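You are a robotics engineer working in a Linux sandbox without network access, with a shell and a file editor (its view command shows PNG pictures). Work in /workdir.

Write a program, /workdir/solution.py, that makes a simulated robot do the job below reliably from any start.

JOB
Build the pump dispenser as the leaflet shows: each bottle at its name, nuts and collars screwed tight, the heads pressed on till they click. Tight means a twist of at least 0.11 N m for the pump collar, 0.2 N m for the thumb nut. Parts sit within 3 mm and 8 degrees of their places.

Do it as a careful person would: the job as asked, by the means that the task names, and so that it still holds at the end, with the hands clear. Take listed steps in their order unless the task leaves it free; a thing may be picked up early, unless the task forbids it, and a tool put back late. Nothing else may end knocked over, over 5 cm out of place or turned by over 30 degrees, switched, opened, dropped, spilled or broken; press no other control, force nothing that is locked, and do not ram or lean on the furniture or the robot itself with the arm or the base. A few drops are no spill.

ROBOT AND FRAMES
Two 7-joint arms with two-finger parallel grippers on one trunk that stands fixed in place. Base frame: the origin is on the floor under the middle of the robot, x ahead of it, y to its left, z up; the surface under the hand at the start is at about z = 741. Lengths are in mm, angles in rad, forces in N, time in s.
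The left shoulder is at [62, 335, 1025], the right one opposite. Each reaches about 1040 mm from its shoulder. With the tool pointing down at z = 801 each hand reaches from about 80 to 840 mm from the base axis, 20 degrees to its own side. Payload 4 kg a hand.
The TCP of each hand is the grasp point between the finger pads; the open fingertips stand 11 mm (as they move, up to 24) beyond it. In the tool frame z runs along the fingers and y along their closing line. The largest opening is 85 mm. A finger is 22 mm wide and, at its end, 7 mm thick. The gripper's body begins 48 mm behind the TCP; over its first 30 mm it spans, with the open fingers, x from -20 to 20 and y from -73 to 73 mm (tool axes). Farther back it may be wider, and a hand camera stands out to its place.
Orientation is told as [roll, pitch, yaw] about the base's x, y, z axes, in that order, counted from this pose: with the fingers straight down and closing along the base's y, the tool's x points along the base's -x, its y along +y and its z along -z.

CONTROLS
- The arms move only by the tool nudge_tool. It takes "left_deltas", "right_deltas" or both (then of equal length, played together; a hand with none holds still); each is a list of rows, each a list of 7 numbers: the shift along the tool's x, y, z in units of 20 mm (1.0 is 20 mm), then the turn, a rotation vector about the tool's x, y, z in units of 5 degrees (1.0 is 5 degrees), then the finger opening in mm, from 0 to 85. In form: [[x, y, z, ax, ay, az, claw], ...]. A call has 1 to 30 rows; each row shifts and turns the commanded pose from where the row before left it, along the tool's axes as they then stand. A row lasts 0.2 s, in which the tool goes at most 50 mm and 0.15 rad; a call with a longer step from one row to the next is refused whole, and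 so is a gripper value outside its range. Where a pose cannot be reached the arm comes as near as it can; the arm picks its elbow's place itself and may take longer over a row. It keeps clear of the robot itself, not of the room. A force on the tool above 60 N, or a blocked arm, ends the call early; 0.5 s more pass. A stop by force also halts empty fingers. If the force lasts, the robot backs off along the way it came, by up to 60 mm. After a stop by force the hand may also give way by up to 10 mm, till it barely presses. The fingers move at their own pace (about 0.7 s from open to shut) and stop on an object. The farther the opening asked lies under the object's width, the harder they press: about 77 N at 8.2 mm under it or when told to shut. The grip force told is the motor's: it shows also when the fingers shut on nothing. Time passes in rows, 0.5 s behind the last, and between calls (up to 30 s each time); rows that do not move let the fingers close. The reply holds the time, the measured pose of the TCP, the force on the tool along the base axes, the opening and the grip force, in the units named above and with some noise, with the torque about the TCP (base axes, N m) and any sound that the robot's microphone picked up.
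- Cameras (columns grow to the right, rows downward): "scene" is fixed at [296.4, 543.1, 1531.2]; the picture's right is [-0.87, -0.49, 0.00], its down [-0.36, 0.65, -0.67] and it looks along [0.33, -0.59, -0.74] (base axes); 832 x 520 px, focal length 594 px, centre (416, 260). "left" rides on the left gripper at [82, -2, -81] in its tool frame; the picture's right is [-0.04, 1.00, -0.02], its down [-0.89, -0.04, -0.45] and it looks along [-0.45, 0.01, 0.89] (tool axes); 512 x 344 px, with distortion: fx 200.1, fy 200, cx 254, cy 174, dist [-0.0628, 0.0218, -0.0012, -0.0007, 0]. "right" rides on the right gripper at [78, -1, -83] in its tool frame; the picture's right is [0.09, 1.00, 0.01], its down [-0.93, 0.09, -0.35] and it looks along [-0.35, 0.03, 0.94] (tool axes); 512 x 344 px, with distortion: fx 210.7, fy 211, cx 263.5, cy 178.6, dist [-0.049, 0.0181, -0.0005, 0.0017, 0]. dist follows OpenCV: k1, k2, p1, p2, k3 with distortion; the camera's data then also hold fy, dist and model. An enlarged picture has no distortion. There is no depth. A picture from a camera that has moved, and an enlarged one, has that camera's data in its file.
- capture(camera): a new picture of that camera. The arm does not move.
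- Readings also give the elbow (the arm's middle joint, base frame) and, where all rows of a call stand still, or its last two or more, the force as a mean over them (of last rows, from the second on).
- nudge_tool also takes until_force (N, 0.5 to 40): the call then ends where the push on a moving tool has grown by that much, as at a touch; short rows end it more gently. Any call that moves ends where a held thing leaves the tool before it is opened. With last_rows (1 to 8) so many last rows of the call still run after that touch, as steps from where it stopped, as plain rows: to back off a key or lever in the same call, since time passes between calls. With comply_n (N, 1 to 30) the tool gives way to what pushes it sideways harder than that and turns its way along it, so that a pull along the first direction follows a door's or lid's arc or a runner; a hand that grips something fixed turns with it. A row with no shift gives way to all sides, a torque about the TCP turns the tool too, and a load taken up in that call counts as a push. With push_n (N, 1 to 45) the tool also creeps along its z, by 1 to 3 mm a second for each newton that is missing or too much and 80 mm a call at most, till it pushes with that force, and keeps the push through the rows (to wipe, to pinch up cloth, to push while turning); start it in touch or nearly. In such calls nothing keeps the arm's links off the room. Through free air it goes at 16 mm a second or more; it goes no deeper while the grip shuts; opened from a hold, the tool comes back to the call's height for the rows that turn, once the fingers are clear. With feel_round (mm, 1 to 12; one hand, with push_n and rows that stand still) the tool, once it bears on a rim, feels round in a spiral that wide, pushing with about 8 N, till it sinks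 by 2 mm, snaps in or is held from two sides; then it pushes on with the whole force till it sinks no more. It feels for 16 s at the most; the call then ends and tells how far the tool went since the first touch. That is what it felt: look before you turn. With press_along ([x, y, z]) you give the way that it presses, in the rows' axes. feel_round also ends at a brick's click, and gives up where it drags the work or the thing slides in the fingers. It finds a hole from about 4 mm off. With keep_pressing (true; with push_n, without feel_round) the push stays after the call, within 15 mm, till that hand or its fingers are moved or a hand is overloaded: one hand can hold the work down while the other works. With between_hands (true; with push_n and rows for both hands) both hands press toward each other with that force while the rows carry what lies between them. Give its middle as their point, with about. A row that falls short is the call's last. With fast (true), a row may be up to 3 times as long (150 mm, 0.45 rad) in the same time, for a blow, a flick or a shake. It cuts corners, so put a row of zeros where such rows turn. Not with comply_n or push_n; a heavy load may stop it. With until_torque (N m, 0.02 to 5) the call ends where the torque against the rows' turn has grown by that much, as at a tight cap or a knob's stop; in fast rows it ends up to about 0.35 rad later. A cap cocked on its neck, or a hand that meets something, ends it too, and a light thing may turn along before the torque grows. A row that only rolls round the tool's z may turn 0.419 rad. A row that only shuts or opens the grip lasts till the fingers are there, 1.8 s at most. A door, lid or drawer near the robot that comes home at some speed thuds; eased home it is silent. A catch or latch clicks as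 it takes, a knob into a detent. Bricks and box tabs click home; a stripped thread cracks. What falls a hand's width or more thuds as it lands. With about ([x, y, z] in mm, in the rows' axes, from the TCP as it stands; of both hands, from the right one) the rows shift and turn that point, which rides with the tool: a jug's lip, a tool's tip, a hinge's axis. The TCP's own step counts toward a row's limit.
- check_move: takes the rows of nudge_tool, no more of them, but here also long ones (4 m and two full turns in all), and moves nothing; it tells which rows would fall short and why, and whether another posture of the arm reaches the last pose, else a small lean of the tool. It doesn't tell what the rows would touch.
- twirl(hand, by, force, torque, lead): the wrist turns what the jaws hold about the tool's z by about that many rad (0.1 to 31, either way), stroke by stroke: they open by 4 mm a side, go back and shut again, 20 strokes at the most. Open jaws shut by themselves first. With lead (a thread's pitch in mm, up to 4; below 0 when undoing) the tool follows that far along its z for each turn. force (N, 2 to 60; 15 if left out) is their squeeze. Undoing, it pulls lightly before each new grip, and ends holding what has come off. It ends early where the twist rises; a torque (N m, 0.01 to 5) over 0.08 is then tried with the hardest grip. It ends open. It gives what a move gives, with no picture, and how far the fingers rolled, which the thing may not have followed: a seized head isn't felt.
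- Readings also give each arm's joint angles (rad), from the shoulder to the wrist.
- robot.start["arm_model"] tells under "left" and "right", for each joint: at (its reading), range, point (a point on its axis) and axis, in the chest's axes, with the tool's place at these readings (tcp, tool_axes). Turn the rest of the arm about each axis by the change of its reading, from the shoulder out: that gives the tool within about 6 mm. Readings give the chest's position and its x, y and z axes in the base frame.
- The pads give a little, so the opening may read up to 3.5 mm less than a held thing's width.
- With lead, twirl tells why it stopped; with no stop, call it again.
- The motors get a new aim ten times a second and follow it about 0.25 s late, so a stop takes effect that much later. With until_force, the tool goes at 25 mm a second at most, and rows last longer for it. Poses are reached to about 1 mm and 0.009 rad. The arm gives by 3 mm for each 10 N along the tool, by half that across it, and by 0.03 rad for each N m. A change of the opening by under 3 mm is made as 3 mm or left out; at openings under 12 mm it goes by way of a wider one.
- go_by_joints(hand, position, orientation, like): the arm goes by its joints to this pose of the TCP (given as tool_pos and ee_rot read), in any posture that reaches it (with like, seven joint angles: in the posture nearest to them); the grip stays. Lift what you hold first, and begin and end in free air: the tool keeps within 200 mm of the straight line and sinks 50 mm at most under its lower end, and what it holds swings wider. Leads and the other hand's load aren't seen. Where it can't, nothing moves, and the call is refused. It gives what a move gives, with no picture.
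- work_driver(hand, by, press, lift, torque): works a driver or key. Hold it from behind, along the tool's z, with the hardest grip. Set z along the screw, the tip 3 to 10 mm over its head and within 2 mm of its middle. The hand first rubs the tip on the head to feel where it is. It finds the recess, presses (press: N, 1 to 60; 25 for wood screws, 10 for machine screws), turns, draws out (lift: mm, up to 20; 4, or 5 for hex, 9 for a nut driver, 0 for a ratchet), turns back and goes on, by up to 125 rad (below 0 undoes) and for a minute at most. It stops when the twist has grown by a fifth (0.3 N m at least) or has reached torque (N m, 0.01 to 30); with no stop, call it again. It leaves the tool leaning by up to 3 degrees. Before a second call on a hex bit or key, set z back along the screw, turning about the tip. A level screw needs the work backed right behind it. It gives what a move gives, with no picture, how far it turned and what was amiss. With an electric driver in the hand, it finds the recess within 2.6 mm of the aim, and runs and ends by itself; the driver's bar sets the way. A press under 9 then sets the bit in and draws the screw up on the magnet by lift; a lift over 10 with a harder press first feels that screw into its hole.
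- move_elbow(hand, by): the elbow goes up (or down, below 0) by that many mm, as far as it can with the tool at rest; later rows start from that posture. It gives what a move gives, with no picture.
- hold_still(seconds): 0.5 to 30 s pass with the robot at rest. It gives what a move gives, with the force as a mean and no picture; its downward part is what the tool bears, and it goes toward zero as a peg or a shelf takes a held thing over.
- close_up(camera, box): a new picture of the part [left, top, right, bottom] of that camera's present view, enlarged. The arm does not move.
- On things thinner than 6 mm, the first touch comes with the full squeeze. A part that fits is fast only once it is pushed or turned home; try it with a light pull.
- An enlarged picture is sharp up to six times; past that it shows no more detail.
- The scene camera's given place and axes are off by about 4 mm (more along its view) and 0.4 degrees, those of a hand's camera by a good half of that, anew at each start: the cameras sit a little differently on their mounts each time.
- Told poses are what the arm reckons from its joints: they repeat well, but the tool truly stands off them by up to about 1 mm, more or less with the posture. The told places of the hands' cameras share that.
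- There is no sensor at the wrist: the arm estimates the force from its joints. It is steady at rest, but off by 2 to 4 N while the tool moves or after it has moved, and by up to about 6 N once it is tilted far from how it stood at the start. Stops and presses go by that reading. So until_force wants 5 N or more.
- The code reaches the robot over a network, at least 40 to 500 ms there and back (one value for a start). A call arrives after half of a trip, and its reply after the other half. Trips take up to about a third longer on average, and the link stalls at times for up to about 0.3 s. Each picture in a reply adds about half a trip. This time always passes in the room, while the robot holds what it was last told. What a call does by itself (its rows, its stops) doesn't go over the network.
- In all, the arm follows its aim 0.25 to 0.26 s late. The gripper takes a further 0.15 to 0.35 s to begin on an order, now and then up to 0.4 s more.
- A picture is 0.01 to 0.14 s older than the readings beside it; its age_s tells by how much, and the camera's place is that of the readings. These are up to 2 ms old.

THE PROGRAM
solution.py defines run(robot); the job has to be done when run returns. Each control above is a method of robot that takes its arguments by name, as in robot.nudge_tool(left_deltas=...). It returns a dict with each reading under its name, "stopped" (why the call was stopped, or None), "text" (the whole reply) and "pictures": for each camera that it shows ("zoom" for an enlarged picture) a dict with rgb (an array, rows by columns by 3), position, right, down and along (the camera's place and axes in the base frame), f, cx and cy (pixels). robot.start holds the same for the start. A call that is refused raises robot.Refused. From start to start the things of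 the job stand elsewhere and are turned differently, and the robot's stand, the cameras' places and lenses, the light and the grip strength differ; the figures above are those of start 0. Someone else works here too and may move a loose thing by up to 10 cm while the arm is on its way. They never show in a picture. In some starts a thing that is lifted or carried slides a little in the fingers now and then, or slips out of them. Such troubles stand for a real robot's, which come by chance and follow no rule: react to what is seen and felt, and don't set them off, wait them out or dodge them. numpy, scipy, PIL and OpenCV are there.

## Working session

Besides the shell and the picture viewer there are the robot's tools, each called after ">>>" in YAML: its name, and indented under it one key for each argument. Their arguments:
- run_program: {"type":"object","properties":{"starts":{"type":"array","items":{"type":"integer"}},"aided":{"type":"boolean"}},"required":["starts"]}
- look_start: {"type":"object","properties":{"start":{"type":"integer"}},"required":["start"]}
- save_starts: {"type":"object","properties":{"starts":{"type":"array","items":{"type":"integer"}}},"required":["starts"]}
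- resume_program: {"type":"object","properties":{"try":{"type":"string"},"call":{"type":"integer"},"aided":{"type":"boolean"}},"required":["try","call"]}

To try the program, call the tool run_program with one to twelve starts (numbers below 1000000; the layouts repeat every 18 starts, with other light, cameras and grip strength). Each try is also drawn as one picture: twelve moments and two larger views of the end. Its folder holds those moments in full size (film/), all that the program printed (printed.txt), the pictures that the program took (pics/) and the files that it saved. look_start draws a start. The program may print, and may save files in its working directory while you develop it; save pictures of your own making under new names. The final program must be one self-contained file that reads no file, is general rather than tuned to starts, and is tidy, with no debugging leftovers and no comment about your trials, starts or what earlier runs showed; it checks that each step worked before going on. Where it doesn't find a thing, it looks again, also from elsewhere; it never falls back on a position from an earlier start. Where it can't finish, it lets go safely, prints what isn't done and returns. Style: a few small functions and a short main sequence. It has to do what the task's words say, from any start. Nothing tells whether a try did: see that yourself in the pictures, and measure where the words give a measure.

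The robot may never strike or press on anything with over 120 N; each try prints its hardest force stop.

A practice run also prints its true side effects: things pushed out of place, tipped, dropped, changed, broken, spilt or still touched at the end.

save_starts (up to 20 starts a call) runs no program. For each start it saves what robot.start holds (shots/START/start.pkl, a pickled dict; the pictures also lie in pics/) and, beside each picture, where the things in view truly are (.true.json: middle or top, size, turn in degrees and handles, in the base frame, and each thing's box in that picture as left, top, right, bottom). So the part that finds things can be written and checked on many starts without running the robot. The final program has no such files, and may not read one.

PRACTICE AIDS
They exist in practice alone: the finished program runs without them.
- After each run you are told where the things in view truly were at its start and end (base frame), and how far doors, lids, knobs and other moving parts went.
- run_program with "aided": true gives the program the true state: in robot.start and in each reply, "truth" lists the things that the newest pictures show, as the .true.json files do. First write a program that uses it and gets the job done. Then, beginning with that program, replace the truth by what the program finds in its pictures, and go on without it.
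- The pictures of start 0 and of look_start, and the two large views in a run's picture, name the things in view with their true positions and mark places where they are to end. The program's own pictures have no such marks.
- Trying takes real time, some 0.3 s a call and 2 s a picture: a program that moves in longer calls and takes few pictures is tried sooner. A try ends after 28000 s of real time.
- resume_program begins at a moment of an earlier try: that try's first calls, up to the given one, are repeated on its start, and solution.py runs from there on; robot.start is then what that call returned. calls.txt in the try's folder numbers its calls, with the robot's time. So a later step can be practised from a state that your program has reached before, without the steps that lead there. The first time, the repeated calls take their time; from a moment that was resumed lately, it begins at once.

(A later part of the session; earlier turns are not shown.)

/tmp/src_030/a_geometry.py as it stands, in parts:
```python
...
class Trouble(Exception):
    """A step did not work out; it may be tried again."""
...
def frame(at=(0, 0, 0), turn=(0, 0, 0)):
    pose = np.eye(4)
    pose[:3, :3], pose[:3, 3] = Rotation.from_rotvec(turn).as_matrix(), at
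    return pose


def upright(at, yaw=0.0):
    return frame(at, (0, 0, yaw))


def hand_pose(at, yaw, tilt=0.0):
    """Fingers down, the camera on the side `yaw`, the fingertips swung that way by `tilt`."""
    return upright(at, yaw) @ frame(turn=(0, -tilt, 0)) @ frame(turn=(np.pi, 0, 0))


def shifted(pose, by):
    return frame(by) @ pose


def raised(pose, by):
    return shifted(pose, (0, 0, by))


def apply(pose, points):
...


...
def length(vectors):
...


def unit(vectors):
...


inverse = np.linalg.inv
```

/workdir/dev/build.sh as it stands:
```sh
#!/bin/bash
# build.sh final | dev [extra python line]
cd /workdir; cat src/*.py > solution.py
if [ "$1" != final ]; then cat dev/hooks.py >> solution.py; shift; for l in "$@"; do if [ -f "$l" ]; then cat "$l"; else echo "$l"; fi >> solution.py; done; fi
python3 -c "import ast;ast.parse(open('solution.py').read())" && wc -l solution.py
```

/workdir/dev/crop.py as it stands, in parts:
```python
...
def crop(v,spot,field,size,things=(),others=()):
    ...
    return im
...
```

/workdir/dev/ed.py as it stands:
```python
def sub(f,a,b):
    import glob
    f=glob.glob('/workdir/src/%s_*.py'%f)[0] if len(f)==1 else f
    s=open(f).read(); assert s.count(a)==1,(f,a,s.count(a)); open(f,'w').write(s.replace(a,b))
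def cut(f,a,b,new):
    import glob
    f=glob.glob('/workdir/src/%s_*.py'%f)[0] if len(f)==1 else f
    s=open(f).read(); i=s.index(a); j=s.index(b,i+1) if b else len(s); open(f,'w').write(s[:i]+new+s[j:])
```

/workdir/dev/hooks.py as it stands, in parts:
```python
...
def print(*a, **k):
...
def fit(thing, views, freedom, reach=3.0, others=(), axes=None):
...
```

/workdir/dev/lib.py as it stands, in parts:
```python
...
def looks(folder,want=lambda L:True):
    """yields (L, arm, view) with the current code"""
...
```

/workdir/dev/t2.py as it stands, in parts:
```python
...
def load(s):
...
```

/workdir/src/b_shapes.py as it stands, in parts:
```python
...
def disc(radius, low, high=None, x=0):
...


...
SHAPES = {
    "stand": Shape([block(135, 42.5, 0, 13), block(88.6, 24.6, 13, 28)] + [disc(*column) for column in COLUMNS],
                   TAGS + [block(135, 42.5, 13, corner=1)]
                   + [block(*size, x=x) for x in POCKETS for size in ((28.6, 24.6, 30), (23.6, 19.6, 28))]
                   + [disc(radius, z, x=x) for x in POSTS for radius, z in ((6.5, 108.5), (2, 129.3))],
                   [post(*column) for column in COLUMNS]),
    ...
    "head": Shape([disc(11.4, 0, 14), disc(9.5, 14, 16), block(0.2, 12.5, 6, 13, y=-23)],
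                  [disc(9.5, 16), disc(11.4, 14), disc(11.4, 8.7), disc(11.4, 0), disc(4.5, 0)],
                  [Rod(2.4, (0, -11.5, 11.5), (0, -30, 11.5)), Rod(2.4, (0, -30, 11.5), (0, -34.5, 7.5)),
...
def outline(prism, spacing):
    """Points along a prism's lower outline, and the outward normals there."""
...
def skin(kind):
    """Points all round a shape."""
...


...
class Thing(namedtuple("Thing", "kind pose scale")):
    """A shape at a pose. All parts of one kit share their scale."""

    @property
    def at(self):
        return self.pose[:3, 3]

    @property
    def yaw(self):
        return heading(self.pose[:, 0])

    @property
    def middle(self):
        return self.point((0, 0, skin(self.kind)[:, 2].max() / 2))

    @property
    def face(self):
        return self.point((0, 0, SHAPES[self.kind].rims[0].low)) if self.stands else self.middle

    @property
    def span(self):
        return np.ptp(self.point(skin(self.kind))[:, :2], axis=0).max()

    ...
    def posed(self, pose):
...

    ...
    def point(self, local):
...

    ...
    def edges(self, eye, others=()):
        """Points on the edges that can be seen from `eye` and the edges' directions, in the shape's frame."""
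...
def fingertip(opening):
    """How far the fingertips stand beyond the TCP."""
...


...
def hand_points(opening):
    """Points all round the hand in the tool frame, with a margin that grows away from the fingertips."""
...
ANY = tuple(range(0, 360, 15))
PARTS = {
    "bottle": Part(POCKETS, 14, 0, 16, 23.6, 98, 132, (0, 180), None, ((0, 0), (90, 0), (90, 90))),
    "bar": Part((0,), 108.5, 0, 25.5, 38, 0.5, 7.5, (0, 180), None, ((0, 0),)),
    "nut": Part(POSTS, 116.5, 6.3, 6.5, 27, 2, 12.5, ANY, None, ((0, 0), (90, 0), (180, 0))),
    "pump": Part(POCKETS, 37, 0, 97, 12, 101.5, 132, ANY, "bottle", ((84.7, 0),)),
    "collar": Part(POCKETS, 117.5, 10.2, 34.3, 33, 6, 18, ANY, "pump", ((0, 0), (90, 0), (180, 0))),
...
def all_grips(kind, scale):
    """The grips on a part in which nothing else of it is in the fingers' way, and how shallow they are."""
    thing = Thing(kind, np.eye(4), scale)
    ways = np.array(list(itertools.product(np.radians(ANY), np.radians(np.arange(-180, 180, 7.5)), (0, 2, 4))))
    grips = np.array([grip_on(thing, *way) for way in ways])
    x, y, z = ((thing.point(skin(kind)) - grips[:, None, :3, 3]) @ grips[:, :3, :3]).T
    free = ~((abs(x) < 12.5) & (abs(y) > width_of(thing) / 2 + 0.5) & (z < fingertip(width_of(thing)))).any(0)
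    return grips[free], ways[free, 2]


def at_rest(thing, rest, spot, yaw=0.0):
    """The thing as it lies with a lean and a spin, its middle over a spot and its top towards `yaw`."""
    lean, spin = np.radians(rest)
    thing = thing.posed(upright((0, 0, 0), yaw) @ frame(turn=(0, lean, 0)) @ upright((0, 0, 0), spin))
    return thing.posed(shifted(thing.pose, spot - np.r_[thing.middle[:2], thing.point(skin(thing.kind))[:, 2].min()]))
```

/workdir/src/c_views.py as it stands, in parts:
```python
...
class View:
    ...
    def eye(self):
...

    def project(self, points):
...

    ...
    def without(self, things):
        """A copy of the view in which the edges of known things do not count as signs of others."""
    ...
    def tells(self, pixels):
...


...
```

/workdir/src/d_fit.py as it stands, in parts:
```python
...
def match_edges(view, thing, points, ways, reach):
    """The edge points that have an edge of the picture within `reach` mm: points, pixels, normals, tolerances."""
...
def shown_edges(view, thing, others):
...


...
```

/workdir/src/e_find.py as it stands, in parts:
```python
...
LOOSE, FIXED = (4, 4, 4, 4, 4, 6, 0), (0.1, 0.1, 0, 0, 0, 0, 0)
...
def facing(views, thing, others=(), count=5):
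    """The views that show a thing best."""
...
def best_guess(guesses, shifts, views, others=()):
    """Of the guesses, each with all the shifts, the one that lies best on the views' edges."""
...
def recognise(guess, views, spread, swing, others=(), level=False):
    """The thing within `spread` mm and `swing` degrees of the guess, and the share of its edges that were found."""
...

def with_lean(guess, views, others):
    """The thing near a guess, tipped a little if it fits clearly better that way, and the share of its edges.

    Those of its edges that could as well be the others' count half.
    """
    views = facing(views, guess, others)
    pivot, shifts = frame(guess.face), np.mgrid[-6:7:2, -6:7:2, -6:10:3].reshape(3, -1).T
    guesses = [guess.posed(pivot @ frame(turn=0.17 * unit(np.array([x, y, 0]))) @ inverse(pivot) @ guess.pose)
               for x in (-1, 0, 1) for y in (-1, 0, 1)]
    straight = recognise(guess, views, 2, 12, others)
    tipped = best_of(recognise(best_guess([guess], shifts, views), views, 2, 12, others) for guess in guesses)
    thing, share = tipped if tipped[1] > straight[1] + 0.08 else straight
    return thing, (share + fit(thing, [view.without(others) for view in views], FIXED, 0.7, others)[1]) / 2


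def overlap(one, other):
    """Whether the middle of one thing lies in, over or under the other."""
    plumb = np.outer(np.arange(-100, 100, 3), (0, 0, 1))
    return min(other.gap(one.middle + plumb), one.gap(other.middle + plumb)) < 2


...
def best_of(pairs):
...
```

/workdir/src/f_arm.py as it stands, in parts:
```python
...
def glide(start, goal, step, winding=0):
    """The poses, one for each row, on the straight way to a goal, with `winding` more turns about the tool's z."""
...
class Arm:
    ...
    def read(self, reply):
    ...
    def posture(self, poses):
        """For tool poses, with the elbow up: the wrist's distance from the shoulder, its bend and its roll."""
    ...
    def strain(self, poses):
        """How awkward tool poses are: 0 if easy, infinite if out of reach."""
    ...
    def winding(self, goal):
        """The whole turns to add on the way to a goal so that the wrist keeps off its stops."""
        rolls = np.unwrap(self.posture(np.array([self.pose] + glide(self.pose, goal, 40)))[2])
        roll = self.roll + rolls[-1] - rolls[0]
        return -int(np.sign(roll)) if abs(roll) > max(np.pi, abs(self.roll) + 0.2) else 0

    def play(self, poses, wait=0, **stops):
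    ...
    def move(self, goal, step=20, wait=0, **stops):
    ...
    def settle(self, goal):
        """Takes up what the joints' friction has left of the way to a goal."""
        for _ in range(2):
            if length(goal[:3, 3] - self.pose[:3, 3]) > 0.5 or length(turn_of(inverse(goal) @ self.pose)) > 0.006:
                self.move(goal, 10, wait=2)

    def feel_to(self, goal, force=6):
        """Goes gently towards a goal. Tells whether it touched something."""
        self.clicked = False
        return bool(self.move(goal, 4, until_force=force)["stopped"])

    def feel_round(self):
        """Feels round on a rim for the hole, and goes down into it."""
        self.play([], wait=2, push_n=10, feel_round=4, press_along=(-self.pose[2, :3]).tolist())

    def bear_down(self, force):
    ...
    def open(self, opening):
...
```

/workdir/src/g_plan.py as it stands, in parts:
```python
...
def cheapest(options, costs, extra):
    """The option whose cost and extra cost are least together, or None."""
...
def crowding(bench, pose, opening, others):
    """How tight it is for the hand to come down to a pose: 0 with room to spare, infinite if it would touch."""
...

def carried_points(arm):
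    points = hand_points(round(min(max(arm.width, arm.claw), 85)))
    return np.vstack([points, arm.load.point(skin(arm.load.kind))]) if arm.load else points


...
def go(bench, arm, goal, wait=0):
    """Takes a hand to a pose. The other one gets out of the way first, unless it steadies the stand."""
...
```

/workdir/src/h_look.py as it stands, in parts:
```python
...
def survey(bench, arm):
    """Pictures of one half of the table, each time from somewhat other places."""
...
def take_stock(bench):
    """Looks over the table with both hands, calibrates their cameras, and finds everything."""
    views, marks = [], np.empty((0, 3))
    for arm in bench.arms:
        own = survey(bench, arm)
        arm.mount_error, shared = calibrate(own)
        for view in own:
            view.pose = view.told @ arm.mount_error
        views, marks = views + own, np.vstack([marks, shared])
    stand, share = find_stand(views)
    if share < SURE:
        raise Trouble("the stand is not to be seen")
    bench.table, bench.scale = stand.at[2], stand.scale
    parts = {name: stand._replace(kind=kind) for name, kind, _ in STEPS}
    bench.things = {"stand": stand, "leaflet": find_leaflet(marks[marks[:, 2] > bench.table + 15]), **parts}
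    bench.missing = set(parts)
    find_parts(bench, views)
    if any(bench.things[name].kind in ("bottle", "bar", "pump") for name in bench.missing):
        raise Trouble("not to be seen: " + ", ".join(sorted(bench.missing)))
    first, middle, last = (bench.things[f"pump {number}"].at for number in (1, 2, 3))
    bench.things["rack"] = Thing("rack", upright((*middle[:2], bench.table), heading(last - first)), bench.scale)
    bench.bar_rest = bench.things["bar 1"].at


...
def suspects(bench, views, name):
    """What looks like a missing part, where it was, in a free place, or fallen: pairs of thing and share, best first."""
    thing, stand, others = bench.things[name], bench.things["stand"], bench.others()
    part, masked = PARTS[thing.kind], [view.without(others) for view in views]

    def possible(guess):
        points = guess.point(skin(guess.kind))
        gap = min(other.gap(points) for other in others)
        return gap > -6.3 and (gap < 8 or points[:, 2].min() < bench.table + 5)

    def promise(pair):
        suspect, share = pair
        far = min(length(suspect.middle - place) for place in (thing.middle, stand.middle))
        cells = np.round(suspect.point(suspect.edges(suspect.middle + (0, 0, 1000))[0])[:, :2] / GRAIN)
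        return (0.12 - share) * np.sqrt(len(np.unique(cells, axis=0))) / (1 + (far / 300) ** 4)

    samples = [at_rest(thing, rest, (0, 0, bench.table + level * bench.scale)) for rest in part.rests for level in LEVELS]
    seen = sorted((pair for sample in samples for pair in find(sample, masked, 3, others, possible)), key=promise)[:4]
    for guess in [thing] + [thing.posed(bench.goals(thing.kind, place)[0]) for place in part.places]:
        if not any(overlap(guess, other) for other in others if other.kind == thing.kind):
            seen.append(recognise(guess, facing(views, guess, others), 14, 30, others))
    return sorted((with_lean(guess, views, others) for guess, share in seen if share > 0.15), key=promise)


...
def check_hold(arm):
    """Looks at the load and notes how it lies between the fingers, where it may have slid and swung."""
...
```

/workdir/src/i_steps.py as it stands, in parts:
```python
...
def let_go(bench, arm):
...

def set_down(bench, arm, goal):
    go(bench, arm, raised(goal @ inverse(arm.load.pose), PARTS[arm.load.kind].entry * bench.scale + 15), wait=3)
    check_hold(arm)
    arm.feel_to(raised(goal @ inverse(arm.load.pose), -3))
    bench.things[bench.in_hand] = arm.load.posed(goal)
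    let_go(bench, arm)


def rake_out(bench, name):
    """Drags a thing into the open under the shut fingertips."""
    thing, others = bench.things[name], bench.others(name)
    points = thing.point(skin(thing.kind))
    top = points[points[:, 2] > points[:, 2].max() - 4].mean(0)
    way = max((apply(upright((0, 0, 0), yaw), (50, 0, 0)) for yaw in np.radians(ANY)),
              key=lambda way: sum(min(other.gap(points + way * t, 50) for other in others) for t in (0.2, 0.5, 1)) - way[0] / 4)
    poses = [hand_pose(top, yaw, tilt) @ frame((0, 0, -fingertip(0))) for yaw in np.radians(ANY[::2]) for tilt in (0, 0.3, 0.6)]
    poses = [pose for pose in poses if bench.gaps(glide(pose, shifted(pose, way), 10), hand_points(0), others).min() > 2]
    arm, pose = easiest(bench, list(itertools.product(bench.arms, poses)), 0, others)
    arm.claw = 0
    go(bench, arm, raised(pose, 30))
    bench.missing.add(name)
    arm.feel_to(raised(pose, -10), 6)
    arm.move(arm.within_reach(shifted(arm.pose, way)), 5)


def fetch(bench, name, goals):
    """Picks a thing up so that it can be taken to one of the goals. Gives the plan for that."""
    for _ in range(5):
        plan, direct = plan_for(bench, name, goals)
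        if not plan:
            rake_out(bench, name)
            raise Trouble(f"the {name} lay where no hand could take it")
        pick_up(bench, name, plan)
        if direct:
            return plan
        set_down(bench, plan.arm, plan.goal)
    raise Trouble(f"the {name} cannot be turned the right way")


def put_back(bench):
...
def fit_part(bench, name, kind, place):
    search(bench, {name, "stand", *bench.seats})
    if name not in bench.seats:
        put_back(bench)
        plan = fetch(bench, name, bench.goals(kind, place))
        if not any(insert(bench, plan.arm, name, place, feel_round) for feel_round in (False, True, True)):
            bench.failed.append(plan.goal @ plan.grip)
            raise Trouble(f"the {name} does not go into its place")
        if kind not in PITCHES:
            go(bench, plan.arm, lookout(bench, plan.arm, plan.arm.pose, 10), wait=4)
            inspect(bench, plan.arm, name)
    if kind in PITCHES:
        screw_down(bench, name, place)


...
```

View /tmp/a.png

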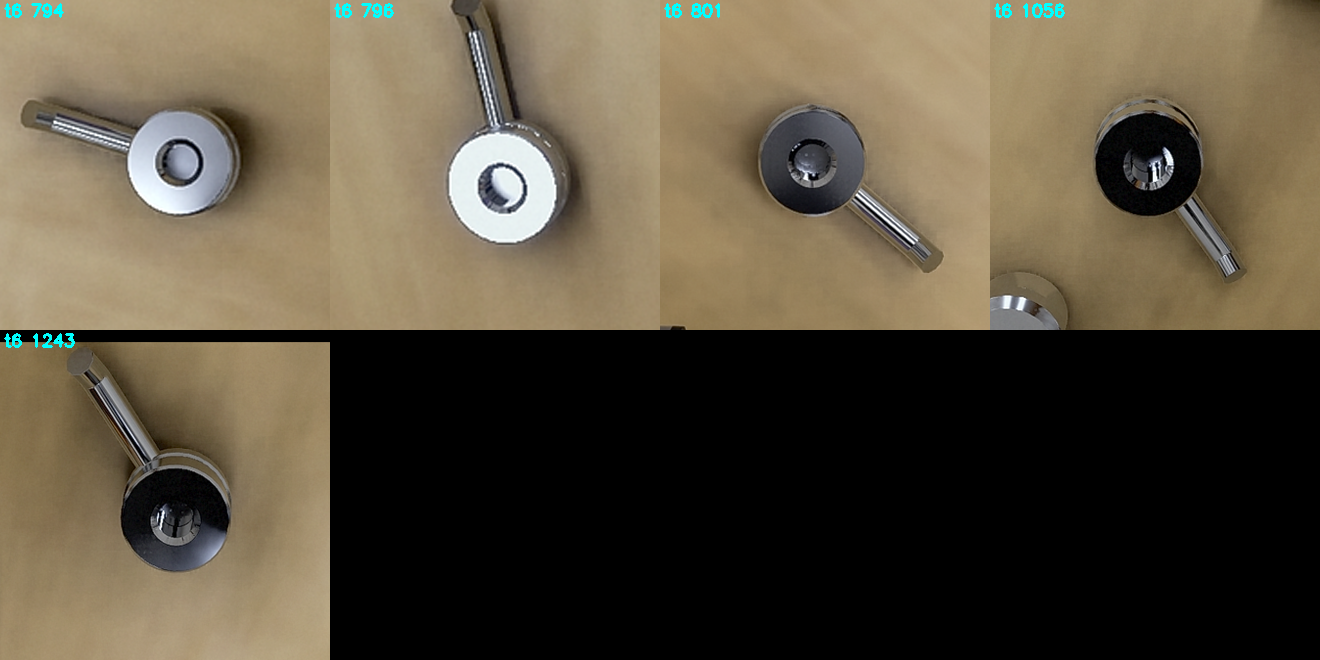

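```bash
cd /workdir && cat dev/sim_fall.py
python3 - <<'E'
exec(open('/workdir/dev/ed.py').read())
sub('f','''        rolls = np.unwrap(self.posture(np.array([self.pose] + glide(self.pose, goal, 40)))[2])
        roll = self.roll + rolls[-1] - rolls[0]
        return -int(np.sign(roll)) if abs(roll) > max(np.pi, abs(self.roll) + 0.2) else 0
''','''        rolls = np.unwrap([self.roll, *self.posture(np.array([self.pose] + glide(self.pose, goal, 40)))[2]])
        return -int(np.sign(rolls[-1])) if abs(rolls[-1]) > max(np.pi, abs(rolls[1]) + 0.2) else 0
''')
sub('f','''                self.move(goal, 10, wait=2)

''','''                self.move(goal, 10, wait=2)
        if length(goal[:3, 3] - self.pose[:3, 3]) > 4:
            raise Trouble(f"the {self.side} hand does not get to where it should")

    def unfold(self):
        """Takes the hand home and brings the arm into the posture that `posture` reckons with."""
        self.move(self.home, 35)
        self.read(self.robot.go_by_joints(hand=self.side, position=self.home[:3, 3].tolist(),
                                          orientation=[0, 0, np.pi], like=[0, 0.3, 0, 1.7, 0, 1.25, 0]))

''')
sub('h','''        own = survey(bench, arm)
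''','''        arm.unfold()
        own = survey(bench, arm)
''')
sub('b','disc(11.4, 0), disc(4.5, 0)]','disc(11.4, 0), disc(5.4, 0)]')
E
grep -n "settle" src/*.py; grep -E "TRACK_DOWN|suspects" runs/03[012]*/log.txt | grep -E "nut|collar|head" | sed -E 's/  */ /g; s/runs.//; s/.log.txt//' | awk '{print $1,$2,$4,$5,$6}' | cut -c1-45 | paste -sd'|'
```

```text
__name__='x'; exec(open('/workdir/dev/sim_plan.py').read())
rng=np.random.default_rng(int(sys.argv[1]))
for kind in sys.argv[3:]:
  for rest in PARTS[kind].rests:
    if not rest[0]: continue
    for k in range(int(sys.argv[2])):
        n=rng.integers(18); b=bench_for(n); b.move_stand(better_stand_pose(b)); name=kind+' 2'; t0=time.time()
        for nm,kd,x in STEPS:
            if nm==name: break
            b.fitted(nm,Thing(kd,b.seat(kd,x),b.scale))
        while True:
            t=at_rest(Thing(kind,np.eye(4),b.scale),rest,(rng.uniform(480,780),rng.uniform(-330,330),b.table),rng.uniform(-3.14,3.14))
            if min(o.gap(t.point(skin(kind))) for o in b.others(name))>1: break
        b.things[name]=t; print(kind,rest,t.middle[:2].round(),'%d'%np.degrees(heading(t.pose[:,2])),'gap %d'%b.things['stand'].gap(t.middle[None],200),end=': ')
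        for _ in range(5):
            try: plan,direct=plan_for(b,name,b.goals(kind,x))
            except Trouble: print('FAIL',end=' '); break
            w=lambda p:round(np.degrees(np.arccos(min(-p[2,2],1))*np.sign(p[2,0])))
            g=b.things[name].posed(plan.goal)
            print('%s %d>%d l%d |'%(plan.arm.side[0],w(b.things[name].pose@plan.grip),w(plan.goal@plan.grip),np.degrees(g.lean)),end=' '); b.things[name]=g
            if direct: break
        print('t%.0f'%(time.time()-t0),flush=True)
src/f_arm.py:93:    def settle(self, goal):
src/h_look.py:130:    """Takes enlarged pictures, from three sides, of what looks like a missing part, and settles on the best."""
src/i_steps.py:13:    arm.settle(pose)
src/i_steps.py:100:    arm.settle(goal @ grip)
src/i_steps.py:123:    arm.settle(raised(pose, entry + 7))
032_start6: 516 TRACK_DOWN collar 1|032_start6: 516 suspects 23s collar@[|032_start6: 523 suspects 9s collar@[|032_start6: 611 TRACK_DOWN collar 2|032_start6: 611 suspects 24s collar@[630.6|032_start6: 617 suspects 12s collar@[651.7|032_start6: 624 suspects 8s collar@[517.2|032_start6: 715 TRACK_DOWN collar 3|032_start6: 715 suspects 24s collar@[|032_start6: 721 suspects 9s collar@[|032_start6: 792 TRACK_DOWN head 1|032_start6: 792 suspects 47s head@[514.4|032_start6: 798 suspects 28s head@[514.5|032_start6:1048 2358.0 head 2 |032_start6:1048 2358.0 55s head@[ 617.4|032_start6:1054 2398.7 37s head@[ 617.7|032_start6:1227 2709.8 head 3 |032_start6:1227 2709.8 67s head@[ 574.6|032_start6:1233 2751.4 36s head@[ 574.6|032_start6:1233 2751.4 head 2 |032_start6:1233 2751.4 69s head@[564.6 52.5|032_start6:1240 2796.7 49s head@[572.2 50.1
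```

```bash
cd /workdir && python3 - <<'E'
exec(open('/workdir/dev/ed.py').read())
sub('e','''def with_lean(guess, views, others):''','''def evidence(thing, rival, views, others):
    """How many more than by chance are found of those edges of a thing that a rival does not share."""
    total = 0.0
    for view in (view.without([rival]) for view in views):
        points, ways = shown_edges(view, thing, others)
        own = view.tells(view.project(thing.point(points))) if len(points) else []
        if any(own):
            total += len(match_edges(view, thing, points[own], ways[own], 0.7)[0]) - 0.5 * sum(own)
    return total


def right_way_up(thing, views, others):
    """The thing as it is or turned over, whichever the views bear out."""
    twin = thing.posed(frame(thing.middle, np.pi * thing.pose[:3, 1]) @ shifted(thing.pose, -thing.middle))
    one, other = (recognise(guess, views, 2, 12, others, level=True)[0] for guess in (thing, twin))
    DBG[:] = evidence(one, other, views, others), evidence(other, one, views, others)
    return one if evidence(one, other, views, others) >= evidence(other, one, views, others) else other
DBG=[]

def with_lean(guess, views, others):''')
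E
cat > dev/w1.py <<'E'
__name__='x'; exec(open('/workdir/dev/crop.py').read())
for d in sys.argv[1:]:
  out=[]
  for L,a,v in looks(d,lambda L:L['args'] and not L['kw'] and not L['load']):
    spot=L['args'][0]
    for t in L['truth']:
        kind=[k for k in('nut','collar','head') if k in t['name']]
        if not kind or length(np.array(t['centre'])-spot)>22 or spot[2]>L['table']+60: continue
        kind=kind[0]; k=L['things']['stand'].scale; tilt=t['tilt']
        if 20<tilt<160: continue
        c=np.array(t['centre']); yaw=np.radians(t['yaw'])
        g=at_rest(Thing(kind,np.eye(4),k),(180*(tilt>90),0),(*c[:2],L['table']),yaw+np.pi*(tilt>90))
        if kind=='head': g=g.posed(g.pose@frame((0,12.25*k,0)))
        others=[o for n,o in L['things'].items() if n not in L['missing'] and not overlap(o,g)]
        g,s=recognise(g,[v],4,12,others,level=True); right_way_up(g,[v],others)
        out.append('%d %s%s %.2f %+d/%+d%s'%(L['n'],kind[0],'^v'[tilt>90],s,*DBG,' BAD'*int(DBG[0]<DBG[1])))
  print(d,' | '.join(out),flush=True)
E
python3 dev/w1.py 032_start6 030_start5 030_start7 029_start4 029_start1 027_start2
```

```text
032_start6 55 c^ 0.88 +14/-8 | 155 n^ 0.96 +2/-9 | 174 n^ 0.92 +1/-1 | 466 c^ 0.88 +12/-13 | 540 c^ 0.85 +12/-14 | 560 c^ 0.90 +13/-1 | 641 c^ 0.95 +14/-3 | 666 c^ 0.88 +13/+3 | 717 c^ 0.90 +13/-11 | 719 c^ 0.87 +14/-12 | 721 c^ 0.84 +12/-5 | 723 c^ 0.81 +11/+6 | 743 h^ 0.78 +11/-1 | 794 hv 0.67 +11/+4 | 796 hv 0.50 +8/-7 | 798 hv 0.59 +10/-7 | 801 hv 0.69 +10/-9 | 836 hv 0.60 +11/-6 | 916 hv 0.63 +10/-3 | 997 h^ 0.77 +9/+0 | 1050 hv 0.68 +9/-4 | 1052 hv 0.62 +9/-11 | 1054 hv 0.53 +9/-13 | 1056 hv 0.58 +16/+8 | 1091 hv 0.64 +12/-8 | 1176 h^ 0.82 +17/-8 | 1229 hv 0.57 +14/-3 | 1231 hv 0.67 +10/-10 | 1233 hv 0.55 +7/-7 | 1243 hv 0.63 +9/-1 | 1249 hv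 0.55 +4/-2 | 1265 hv 0.61 +12/-9 | 1296 h^ 0.75 +10/+1
030_start5 368 n^ 0.73 +0/-14 | 370 n^ 0.82 +0/-12 | 372 n^ 0.78 +0/-15 | 374 n^ 0.90 +0/+3 BAD | 427 nv 0.88 +16/+0 | 457 n^ 0.86 +0/+3 BAD | 476 n^ 0.93 +0/-5 | 655 h^ 0.38 +14/-17 | 657 h^ 0.70 +12/-10 | 659 h^ 0.73 +9/-10
030_start7 294 n^ 0.91 +0/-2 | 325 n^ 0.90 +0/-16 | 327 n^ 0.91 +0/-16 | 329 n^ 0.91 +0/-16 | 331 n^ 0.93 +0/-6 | 350 n^ 0.94 +0/-1 | 382 n^ 0.99 +0/-16 | 384 n^ 0.92 +0/-15 | 386 n^ 0.86 +2/-12 | 388 n^ 0.98 +1/-17
029_start4 132 n^ 0.91 +0/-12 | 195 n^ 1.00 +0/-16 | 224 n^ 0.96 +1/-13 | 337 c^ 1.00 +14/-19 | 389 c^ 0.94 +14/-13 | 443 c^ 0.87 +12/-17 | 495 h^ 0.77 +10/+1 | 520 h^ 0.79 +10/-3 | 564 h^ 0.73 +8/-3
029_start1 128 n^ 0.91 +0/-13 | 214 n^ 0.80 +0/-15 | 341 c^ 0.99 +14/-14 | 390 c^ 0.96 +14/-12 | 442 c^ 0.91 +14/-8 | 494 h^ 0.85 +4/-2
027_start2 217 n^ 0.93 +0/-10
```

```bash
cd /workdir && python3 - <<'E'
exec(open('/workdir/dev/ed.py').read())
cut('e','def right_way_up','def with_lean','''def right_way_up(guess, views, others):
    """The thing near a guess, as it is or turned over, whichever the views bear out."""
    if (180, 0) not in PARTS[guess.kind].rests:
        return guess
    twin = guess.posed(frame(guess.middle, np.pi * guess.pose[:3, 1]) @ shifted(guess.pose, -guess.middle))
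    one, other = (recognise(thing, views, 2, 12, others, level=True)[0] for thing in (guess, twin))
    return one if evidence(one, other, views, others) >= evidence(other, one, views, others) else other


''')
sub('e','''    views = facing(views, guess, others)
    pivot,''','''    views = facing(views, guess, others)
    guess = right_way_up(guess, views, others)
    pivot,''')
sub('i','''            bench.failed.append(plan.goal @ plan.grip)
''','''            bench.failed.append(plan.goal @ plan.grip)
            put_back(bench)
            bench.missing.add(name)
''')
cut('i','def set_down','def rake_out','''def set_down(bench, arm, goal):
    over = raised(goal, PARTS[arm.load.kind].entry * bench.scale + 15)
    go(bench, arm, over @ inverse(arm.load.pose), wait=3)
    check_hold(arm)
    arm.settle(over @ inverse(arm.load.pose))
    arm.feel_to(raised(goal @ inverse(arm.load.pose), -3))
    bench.things[bench.in_hand] = arm.load.posed(goal)
    let_go(bench, arm)


''')
E
(python3 dev/l1.py /tmp/a.png "032_start6:793:798:head 1:z" "032_start6:1049:1054:head 2:z" "032_start6:1228:1233:head 3:z" > /tmp/o1 2>&1 & python3 dev/l1.py /tmp/b.png "032_start6:517:523:collar 1:z" "032_start6:612:617:collar 2:z" "032_start6:618:624:collar 2:z" "032_start6:716:721:collar 3:z" "032_start6:1234:1240:head 2:z" > /tmp/o2 2>&1; wait); cat /tmp/o1 /tmp/o2 | cut -c1-260; grep TRUTH runs/032_start6/log.txt | grep collar
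```

```text
== 032_start6:793:798:head 1:z 3
head [516. -49. 738.] l174 h-146 0.68 | head [516. -49. 738.] l174 h-146 0.67 | head [518. -26. 745.] l90 h12 0.31 | head [520. -26. 743.] l83 h6 0.27 | 33s
== 032_start6:1049:1054:head 2:z 3
head [ 618. -256.  740.] l180 h52 0.62 | head [ 618. -256.  740.] l180 h52 0.62 | head [ 675. -206.  740.] l102 h-88 0.46 | head [ 635. -261.  745.] l86 h53 0.29 | 42s
== 032_start6:1228:1233:head 3:z 3
head [ 575. -224.  740.] l171 h104 0.70 | head [ 575. -225.  740.] l180 h45 0.60 | head [ 644. -208.  736.] l102 h-82 0.39 | head [ 577. -231.  741.] l87 h40 0.30 | 45s
== 032_start6:517:523:collar 1:z 3
collar [ 466. -170.  750.] l90 h111 0.71 | collar [ 466. -170.  750.] l89 h111 0.70 | collar [ 469. -170.  736.] l169 h133 0.38 | collar [ 467. -172.  743.] l0 h0 0.34 | 12s
== 032_start6:612:617:collar 2:z 3
collar [652. -74. 790.] l87 h5 0.38 | collar [ 634. -110.  759.] l87 h4 0.26 | collar [ 646. -189.  758.] l0 h180 0.19 | collar [ 652. -139.  781.] l92 h-39 0.00 | 17s
== 032_start6:618:624:collar 2:z 3
collar [517. -73. 750.] l90 h-120 0.65 | collar [517. -72. 750.] l90 h-120 0.64 | collar [518. -71. 746.] l170 h-176 0.41 | collar [519. -73. 743.] l180 h0 0.34 | 11s
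== 032_start6:716:721:collar 3:z 3
collar [ 649. -460.  744.] l0 h173 0.80 | collar [ 649. -460.  744.] l1 h-161 0.79 | collar [ 649. -460.  744.] l0 h175 0.79 | collar [ 646. -454.  751.] l94 h115 0.31 | 13s
== 032_start6:1234:1240:head 2:z 3
head [567.  51. 733.] l86 h-105 0.58 | head [578.  49. 731.] l87 h-103 0.55 | head [564.  53. 737.] l87 h-105 0.50 | head [573.  50. 742.] l95 h-106 0.45 | 56s
 481 1113.0 TRUTH pump collar [465.0, -169.0, 750.0] yaw -159.0 tilt 90
 576 1341.0 TRUTH pump collar [516.0, -72.0, 750.0] yaw -30.0 tilt 90
```

```bash
cd /workdir && python3 - <<'E'
exec(open('/workdir/dev/ed.py').read())
cut('e','def with_lean','def overlap','''def clearance(thing, others):
    return min(other.gap(thing.point(skin(thing.kind))) for other in others)


def with_lean(guess, views, others):
    """The thing near a guess, leaning on another if it fits clearly better that way, and the share of its edges.

    Those of its edges that could as well be the others' count half.
    """
    views = facing(views, guess, others)
    thing, share = recognise(right_way_up(guess, views, others), views, 2, 12, others)
    if clearance(thing, others) < 6:
        pivot, shifts = frame(thing.face), np.mgrid[-6:7:2, -6:7:2, -6:10:3].reshape(3, -1).T
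        guesses = [thing.posed(pivot @ frame(turn=0.17 * unit(np.array([x, y, 0]))) @ inverse(pivot) @ thing.pose)
                   for x in (-1, 0, 1) for y in (-1, 0, 1)]
        tipped = best_of(recognise(best_guess([guess], shifts, views), views, 2, 12, others) for guess in guesses)
        thing, share = tipped if tipped[1] > share + 0.08 else (thing, share)
    return thing, (share + fit(thing, [view.without(others) for view in views], FIXED, 0.7, others)[1]) / 2


''')
sub('h','''        points = guess.point(skin(guess.kind))
        gap = min(other.gap(points) for other in others)
        return gap > -6.3 and (gap < 8 or points[:, 2].min() < bench.table + 5)
''','''        gap, height = clearance(guess, others), guess.point(skin(guess.kind))[:, 2].min() - bench.table
        return gap > -6.3 and (gap < 8 or height < 5)
''')
sub('h','''    return sorted((with_lean(guess, views, others) for guess, share in seen if share > 0.15), key=promise)
''','''    seen = [with_lean(guess, views, others) for guess, share in seen if share > 0.15]
    return sorted((pair for pair in seen if pair[0].bottom > bench.table - 4), key=promise)
''')
sub('h','''        gap, height = clearance(guess, others), guess.point(skin(guess.kind))[:, 2].min() - bench.table
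        return gap > -6.3 and (gap < 8 or height < 5)
''','''        gap = clearance(guess, others)
        return gap > -6.3 and (gap < 8 or guess.bottom < bench.table + 5)
''')
sub('b','''    @property
    def span(self):
        return np.ptp(self.point(skin(self.kind))[:, :2], axis=0).max()
''','''    @property
    def surface(self):
        return self.point(skin(self.kind))

    @property
    def bottom(self):
        return self.surface[:, 2].min()

    @property
    def span(self):
        return np.ptp(self.surface[:, :2], axis=0).max()
''')
sub('b','thing.point(skin(thing.kind))[:, 2].min()]','thing.bottom]')
E
sed -i 's/thing\.point(skin(thing\.kind))/thing.surface/g; s/thing\.point(skin(kind))/thing.surface/g; s/arm\.load\.point(skin(arm\.load\.kind))/arm.load.surface/' src/*.py; grep -n "skin(" src/*.py
sed -i 's/            except Trouble: print(.FAIL.,end=. .); break/&\n            if not plan:\n                try: a,p,w=raking(b,name); print("RAKE",a.side[0],w[:2].round(),end=" "); b.things[name]=b.things[name].posed(shifted(b.things[name].pose,w)); continue\n                except Trouble: print("FAIL",end=" "); break/' dev/sim_fall.py
python3 - <<'E'
exec(open('/workdir/dev/ed.py').read())
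cut('i','def rake_out','def fetch','''def rake_out(bench, name):
    """Drags a thing into the open under the shut fingertips."""
    arm, pose, way = raking(bench, name)
    arm.claw = 0
    go(bench, arm, raised(pose, 30))
    bench.missing.add(name)
    bench.failed.append(pose)
    arm.feel_to(raised(pose, -10), 6)
    arm.move(shifted(arm.pose, way), 5)


''')
sub('g','def carried_points','''def raking(bench, name):
    """The arm, its pose with shut fingertips on a thing, and the way along which to drag that into the open."""
    thing, others = bench.things[name], bench.others(name)
    pieces = [thing.point([outline(solid, 3.0)[0] + (0, 0, z) for z in (0, solid.high - solid.low)]).reshape(-1, 3)
              for solid in SHAPES[thing.kind].solids]
    poses = [hand_pose((*piece.mean(0)[:2], piece[:, 2].max()), yaw, tilt) @ frame((9 * np.sign(tilt), 0, -fingertip(0)))
             for piece in pieces for yaw in np.radians(ANY) for tilt in np.arange(-3, 4) * 0.25]
    holds = [(arm, pose, arm.strain(pose) - 3 * -pose[2, 2] + length(pose[:2, 3] - thing.middle[:2]) / 50)
             for arm in bench.arms for pose in poses if np.isfinite(arm.strain(raised(pose, 30)))]
    holds = [(arm, pose, cost + crowding(bench, pose, 0, others)) for arm, pose, cost in holds]
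    ways = [apply(upright((0, 0, 0), yaw), (far, 0, 0)) for yaw in np.radians(ANY) for far in (50, 100)]
    gaps = np.array([[min(other.gap(thing.surface + way * t, 50) for other in others) for t in np.linspace(0, 1, 8)]
                     for way in ways])
    tolls = [way[0] / 40 - gap[-1] / 20 + max(min(gap[0], 0) - gap.min(), 0) for way, gap in zip(ways, gaps)]

    def blocked(option):
        arm, pose, way = option
        poses = np.array(glide(pose, shifted(pose, way), 12))
        return 0 if np.isfinite(arm.strain(poses)).all() and bench.gaps(poses, hand_points(0), others).min() > 1 else np.inf

    best = cheapest([(arm, pose, way) for arm, pose, _ in holds for way in ways],
                    [cost + toll for _, _, cost in holds for toll in tolls], blocked)
    if best is None:
        raise Trouble(f"no hand can get at the {name}")
    return best


def carried_points''')
E
(python3 dev/sim_fall.py 1 14 pump > /tmp/o1 2>&1 & python3 dev/sim_fall.py 2 14 pump > /tmp/o2 2>&1; wait); cat /tmp/o1 /tmp/o2 | cut -c15-200
```

```text
src/b_shapes.py:90:def skin(kind):
src/b_shapes.py:121:        return self.point((0, 0, skin(self.kind)[:, 2].max() / 2))
src/b_shapes.py:129:        return self.point(skin(self.kind))
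src/b_shapes.py:163:        near = ((local > skin(self.kind).min(0) - limit) & (local < skin(self.kind).max(0) + limit)).all(-1)
 [ 765. -235.] 161 gap 102: r 17>-68 l0 | t1
 [574. -51.] 117 gap 47: r -32>53 l0 | t1
 [ 645. -312.] 91 gap 135: r -16>-16 l84 | l -32>53 l0 | t1
 [774. 305.] 80 gap 200: l -28>60 l0 | t0
 [713.  75.] 150 gap 37: RAKE l [-97.  26.] r 32>-53 l0 | t6
 [492.  19.] -14 gap 129: r 22>-68 l0 | t0
 [558. 224.] 3 gap 160: l -25>60 l0 | t0
 [633. 167.] -126 gap 86: l -13>-13 l84 | r -32>53 l0 | t1
 [737. 238.] 135 gap 144: l 32>-53 l0 | t0
 [674. 145.] 120 gap 116: l -32>53 l0 | t1
 [545.  92.] 109 gap 65: l -32>53 l0 | t1
 [ 769. -231.] -6 gap 73: r 25>25 l84 | r -32>53 l0 | t1
 [682. 277.] 117 gap 200: l -32>53 l0 | t0
 [746. 106.] -91 gap 102: r 32>-53 l0 | t1
 [570. 207.] -146 gap 180: l -32>53 l0 | t1
 [ 497. -149.] 56 gap 125: l 32>-53 l0 | t0
 [525. -44.] 60 gap 78: l -22>68 l0 | t1
 [584.   7.] 140 gap 54: r -32>53 l0 | t1
 [575. 280.] -10 gap 200: l -25>60 l0 | t0
 [541. 254.] 64 gap 157: l -32>53 l0 | t1
 [658. 239.] -22 gap 141: l -2>-2 l84 | l -32>53 l0 | t1
 [748.  75.] 118 gap 79: l 32>-53 l0 | t0
 [ 545. -264.] -166 gap 111: l 32>-53 l0 | t0
 [658. 175.] -33 gap 78: l 20>20 l84 | l -32>53 l0 | t1
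 [ 514. -317.] 119 gap 146: r -32>53 l0 | t0
 [510. -33.] -4 gap 109: r -5>-5 l84 | l -32>53 l0 | t1
 [631. 289.] 90 gap 94: l -35>53 l0 | t0
 [ 569. -324.] 117 gap 200: r -32>53 l0 | t0
```

```bash
cd /workdir && sed -i 's/rng.uniform(480,780),rng.uniform(-330,330)/rng.uniform(*XR),rng.uniform(*YR)/; 2a import os; XR,YR=eval(os.environ.get("R","(480,780),(-330,330)"))' dev/sim_fall.py; export R="(720,830),(-220,150)"; (python3 dev/sim_fall.py 1 10 pump > /tmp/o1 2>&1 & python3 dev/sim_fall.py 2 2 nut collar head bottle > /tmp/o2 2>&1; wait); cat /tmp/o1 /tmp/o2 | cut -c1-200
```

```text
pump (84.7, 0) [ 825. -167.] 161 gap 137: r 17>-68 l0 | t0
pump (84.7, 0) [754. -63.] 117 gap 45: RAKE r [ 13. -48.] RAKE r [25. 43.] RAKE r [ -0. -50.] r -31>-31 l84 | l -40>45 l0 | t12
pump (84.7, 0) [ 780. -210.] 91 gap 76: r 38>38 l84 | r -32>53 l0 | t1
pump (84.7, 0) [779. -98.] 103 gap 71: l 32>-53 l0 | t1
pump (84.7, 0) [ 770. -170.] -34 gap 54: r 20>20 l84 | r -32>53 l0 | t1
pump (84.7, 0) [ 742. -123.] 90 gap 50: l 47>-38 l0 | t1
pump (84.7, 0) [800. -20.] -80 gap 77: RAKE l [-50.  87.] l -28>-28 l84 | r -32>53 l0 | t3
pump (84.7, 0) [733.  11.] 99 gap 45: l 32>-53 l0 | t0
pump (84.7, 0) [ 821. -205.] 10 gap 107: r 31>31 l84 | r -32>53 l0 | t1
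pump (84.7, 0) [814.  -1.] -86 gap 98: r 22>-68 l0 | t0
nut (90, 0) [753.  81.] -146 gap 87: l 8>8 l89 | r -37>53 l0 | r 0>0 l0 | t4
nut (90, 0) [786.  50.] -112 gap 70: l 21>21 l89 | r -37>53 l0 | r 0>0 l0 | t2
nut (180, 0) [750.  23.] 22 gap 59: l -22>-22 l180 | l 52>-38 l89 | r -37>53 l0 | r 0>0 l0 | t5
nut (180, 0) [737. -60.] 60 gap 22: FAIL t6
collar (90, 0) [790. 138.] 65 gap 100: l -15>-15 l89 | r -37>53 l0 | l 0>0 l0 | t1
collar (90, 0) [ 763. -151.] -55 gap 46: r -27>-27 l89 | r -37>53 l0 | r 0>0 l0 | t1
collar (180, 0) [818.  67.] -65 gap 102: l 23>23 l180 | l 52>-38 l89 | l -37>53 l0 | r 8>8 l0 | t1
collar (180, 0) [822. -46.] 69 gap 112: r 23>23 l180 | r -38>52 l89 | r -37>53 l0 | r 8>8 l0 | t1
head (87, 15) [ 731. -145.] 138 gap 83: RAKE r [-100.    0.] r -3>-3 l87 | l -35>53 l0 | l 8>8 l0 | t3
head (87, 15) [795.  94.] 51 gap 119: r 26>26 l87 | r -35>53 l0 | r 8>8 l0 | t1
head (87, 165) [777.  -0.] 130 gap 64: l 24>24 l87 | r -42>45 l0 | r 8>8 l0 | t1
head (87, 165) [768. 110.] 40 gap 103: l 11>11 l87 | r -42>45 l0 | r 0>0 l0 | t0
head (180, 0) [775.  36.] -57 gap 77: l 52>-41 l87 | r -35>53 l0 | r 8>8 l0 | t0
head (180, 0) [ 778. -140.] -143 gap 77: r 8>8 l180 | l 52>-41 l87 | r -35>53 l0 | r 0>0 l0 | t1
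bottle (90, 0) [797. -51.] 143 gap 88: l 37>-68 l0 | r 0>0 l0 | t1
bottle (90, 0) [812. -78.] 170 gap 98: l 30>-60 l0 | r 8>8 l0 | t0
bottle (90, 90) [804. -69.] -109 gap 118: r 45>-45 l0 | r 0>0 l0 | t0
bottle (90, 90) [788. -34.] 157 gap 67: r -15>-15 l89 | l 37>-53 l0 | r 8>8 l0 | t1
```

```bash
cd /workdir && cp -r src /tmp/src_034 && dev/build.sh dev "MAX_TROUBLES=6" && python3 -m pyflakes solution.py 2>&1 | head; python3 dev/sim_plan.py 14 17
```

```text
1740 solution.py
python3.13: No module named pyflakes
14 over 105 move [-88.  48.] 24 gap -6 | bottle l15 l22 l22 | bar r0 | nut l0 (r42,95) r7 (l42,144) | pump r15 r7 r7 | collar l7 (r51,66) r0 (l42,57) r15 (l42,102) | head Traceback (most recent call last):
  File "/workdir/dev/sim_plan.py", line 27, in <module>
    print('%s%d%s'%(plan.arm.side[0],round(np.degrees(np.arcsin(plan.grip[2,0]))),'' if direct else '>'),end=' ')
                    ^^^^^^^^
AttributeError: 'NoneType' object has no attribute 'arm'
```

>>> run_program:
  starts: [14,17]
  aided: true

```text
start 14: the program ran to its end; ended at 1640 s after 577 calls; force stops 0; side effects: the hand isn't clear of pd nut1; picture: runs/034_start14/film.png
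truly, at the start (base frame, mm): dispenser stand middle [738.0, -151.0, 793.0], turned -102.0 degrees; shampoo refill bottle middle [788.0, 33.0, 788.0], turned -79.0 degrees; dip tube pump middle [780.0, -434.0, 802.0], turned -149.0 degrees; conditioner refill bottle middle [834.0, 139.0, 788.0], turned -91.0 degrees; dip tube pump middle [749.0, -467.0, 802.0], turned -121.0 degrees; body wash refill bottle middle [709.0, 240.0, 788.0], turned -112.0 degrees; dip tube pump middle [718.0, -499.0, 802.0], turned -35.0 degrees; locking bar middle [557.0, 123.0, 748.0], turned -96.0 degrees; pump collar middle [696.0, 170.0, 742.0], turned -123.0 degrees; pump head middle [609.0, -162.0, 740.0], turned -101.0 degrees; pump collar middle [630.0, -373.0, 742.0], turned -95.0 degrees; pump head middle [598.0, -215.0, 740.0], turned -100.0 degrees; pump collar middle [665.0, -463.0, 742.0], turned -84.0 degrees; pump head middle [683.0, -341.0, 740.0], turned -81.0 degrees; thumb nut middle [703.0, 90.0, 739.0], turned -112.0 degrees; thumb nut middle [613.0, -466.0, 739.0], turned -101.0 degrees
truly, at the end (base frame, mm): dispenser stand middle [556.0, -163.0, 793.0], turned -83.0 degrees; shampoo refill bottle middle [549.0, -107.0, 802.0], turned -82.0 degrees; dip tube pump middle [549.0, -108.0, 825.0], turned -127.0 degrees; conditioner refill bottle middle [556.0, -162.0, 802.0], turned -83.0 degrees; dip tube pump middle [556.0, -162.0, 825.0], turned -123.0 degrees; body wash refill bottle middle [563.0, -219.0, 802.0], turned -83.0 degrees; dip tube pump middle [563.0, -218.0, 825.0], turned -36.0 degrees; locking bar middle [556.0, -163.0, 839.0], turned -83.0 degrees; pump collar middle [549.0, -107.0, 853.0], turned -34.0 degrees; pump head middle [684.0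, -481.0, 740.0], turned -93.0 degrees; pump collar middle [556.0, -162.0, 853.0], turned 39.0 degrees; pump head middle [586.0, -312.0, 740.0], turned -99.0 degrees; pump collar middle [563.0, -219.0, 853.0], turned 50.0 degrees; pump head middle [683.0, -341.0, 740.0], turned -81.0 degrees; thumb nut middle [542.0, -54.0, 849.0], turned -35.0 degrees; thumb nut middle [570.0, -271.0, 849.0], turned 7.0 degrees
Trouble: the bar 1 is not where it was
Trouble: the head is no longer held
Trouble: there is no clear way for the hand
Trouble: there is no clear way for the hand
Trouble: there is no clear way for the hand
Trouble: there is no clear way for the hand
cut: too many troubles

start 17: the program ran to its end; ended at 1804 s after 647 calls; force stops 0; side effects: none; picture: runs/034_start17/film.png
truly, at the start (base frame, mm): dispenser stand middle [690.0, 100.0, 809.0], turned -69.0 degrees; shampoo refill bottle middle [714.0, 287.0, 805.0], turned -62.0 degrees; dip tube pump middle [868.0, -95.0, 818.0], turned 118.0 degrees; conditioner refill bottle middle [699.0, 370.0, 805.0], turned 90.0 degrees; dip tube pump middle [867.0, -140.0, 818.0], turned -118.0 degrees; body wash refill bottle middle [589.0, 476.0, 805.0], turned 65.0 degrees; dip tube pump middle [866.0, -185.0, 818.0], turned 137.0 degrees; locking bar middle [510.0, 179.0, 765.0], turned -71.0 degrees; pump collar middle [523.0, 329.0, 759.0], turned -74.0 degrees; pump head middle [640.0, -152.0, 756.0], turned -61.0 degrees; pump collar middle [584.0, -86.0, 759.0], turned -84.0 degrees; pump head middle [628.0, 341.0, 756.0], turned -53.0 degrees; pump collar middle [704.0, -160.0, 759.0], turned -72.0 degrees; pump head middle [715.0, -96.0, 756.0], turned 115.0 degrees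; thumb nut middle [578.0, -267.0, 755.0], turned -67.0 degrees; thumb nut middle [543.0, -23.0, 755.0], turned -116.0 degrees
truly, at the end (base frame, mm): dispenser stand middle [660.0, 75.0, 809.0], turned -100.0 degrees; shampoo refill bottle middle [670.0, 129.0, 818.0], turned -99.0 degrees; dip tube pump middle [670.0, 129.0, 841.0], turned 134.0 degrees; conditioner refill bottle middle [661.0, 75.0, 818.0], turned 81.0 degrees; dip tube pump middle [661.0, 75.0, 841.0], turned -126.0 degrees; body wash refill bottle middle [651.0, 20.0, 818.0], turned 79.0 degrees; dip tube pump middle [651.0, 20.0, 841.0], turned 133.0 degrees; locking bar middle [660.0, 74.0, 854.0], turned -99.0 degrees; pump collar middle [670.0, 129.0, 869.0], turned 129.0 degrees; pump head middle [639.0, 22.0, 899.0], turned -100.0 degrees; pump collar middle [661.0, 75.0, 869.0], turned 133.0 degrees; pump head middle [658.0, 131.0, 899.0], turned -98.0 degrees; pump collar middle [651.0, 20.0, 869.0], turned 175.0 degrees; pump head middle [650.0, 77.0, 899.0], turned -99.0 degrees; thumb nut middle [642.0, -32.0, 865.0], turned -107.0 degrees; thumb nut middle [678.0, 181.0, 865.0], turned -150.0 degrees
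Trouble: not to be seen: pump 1, pump 2, pump 3
Trouble: not to be seen: pump 3
The dispenser is built.
```

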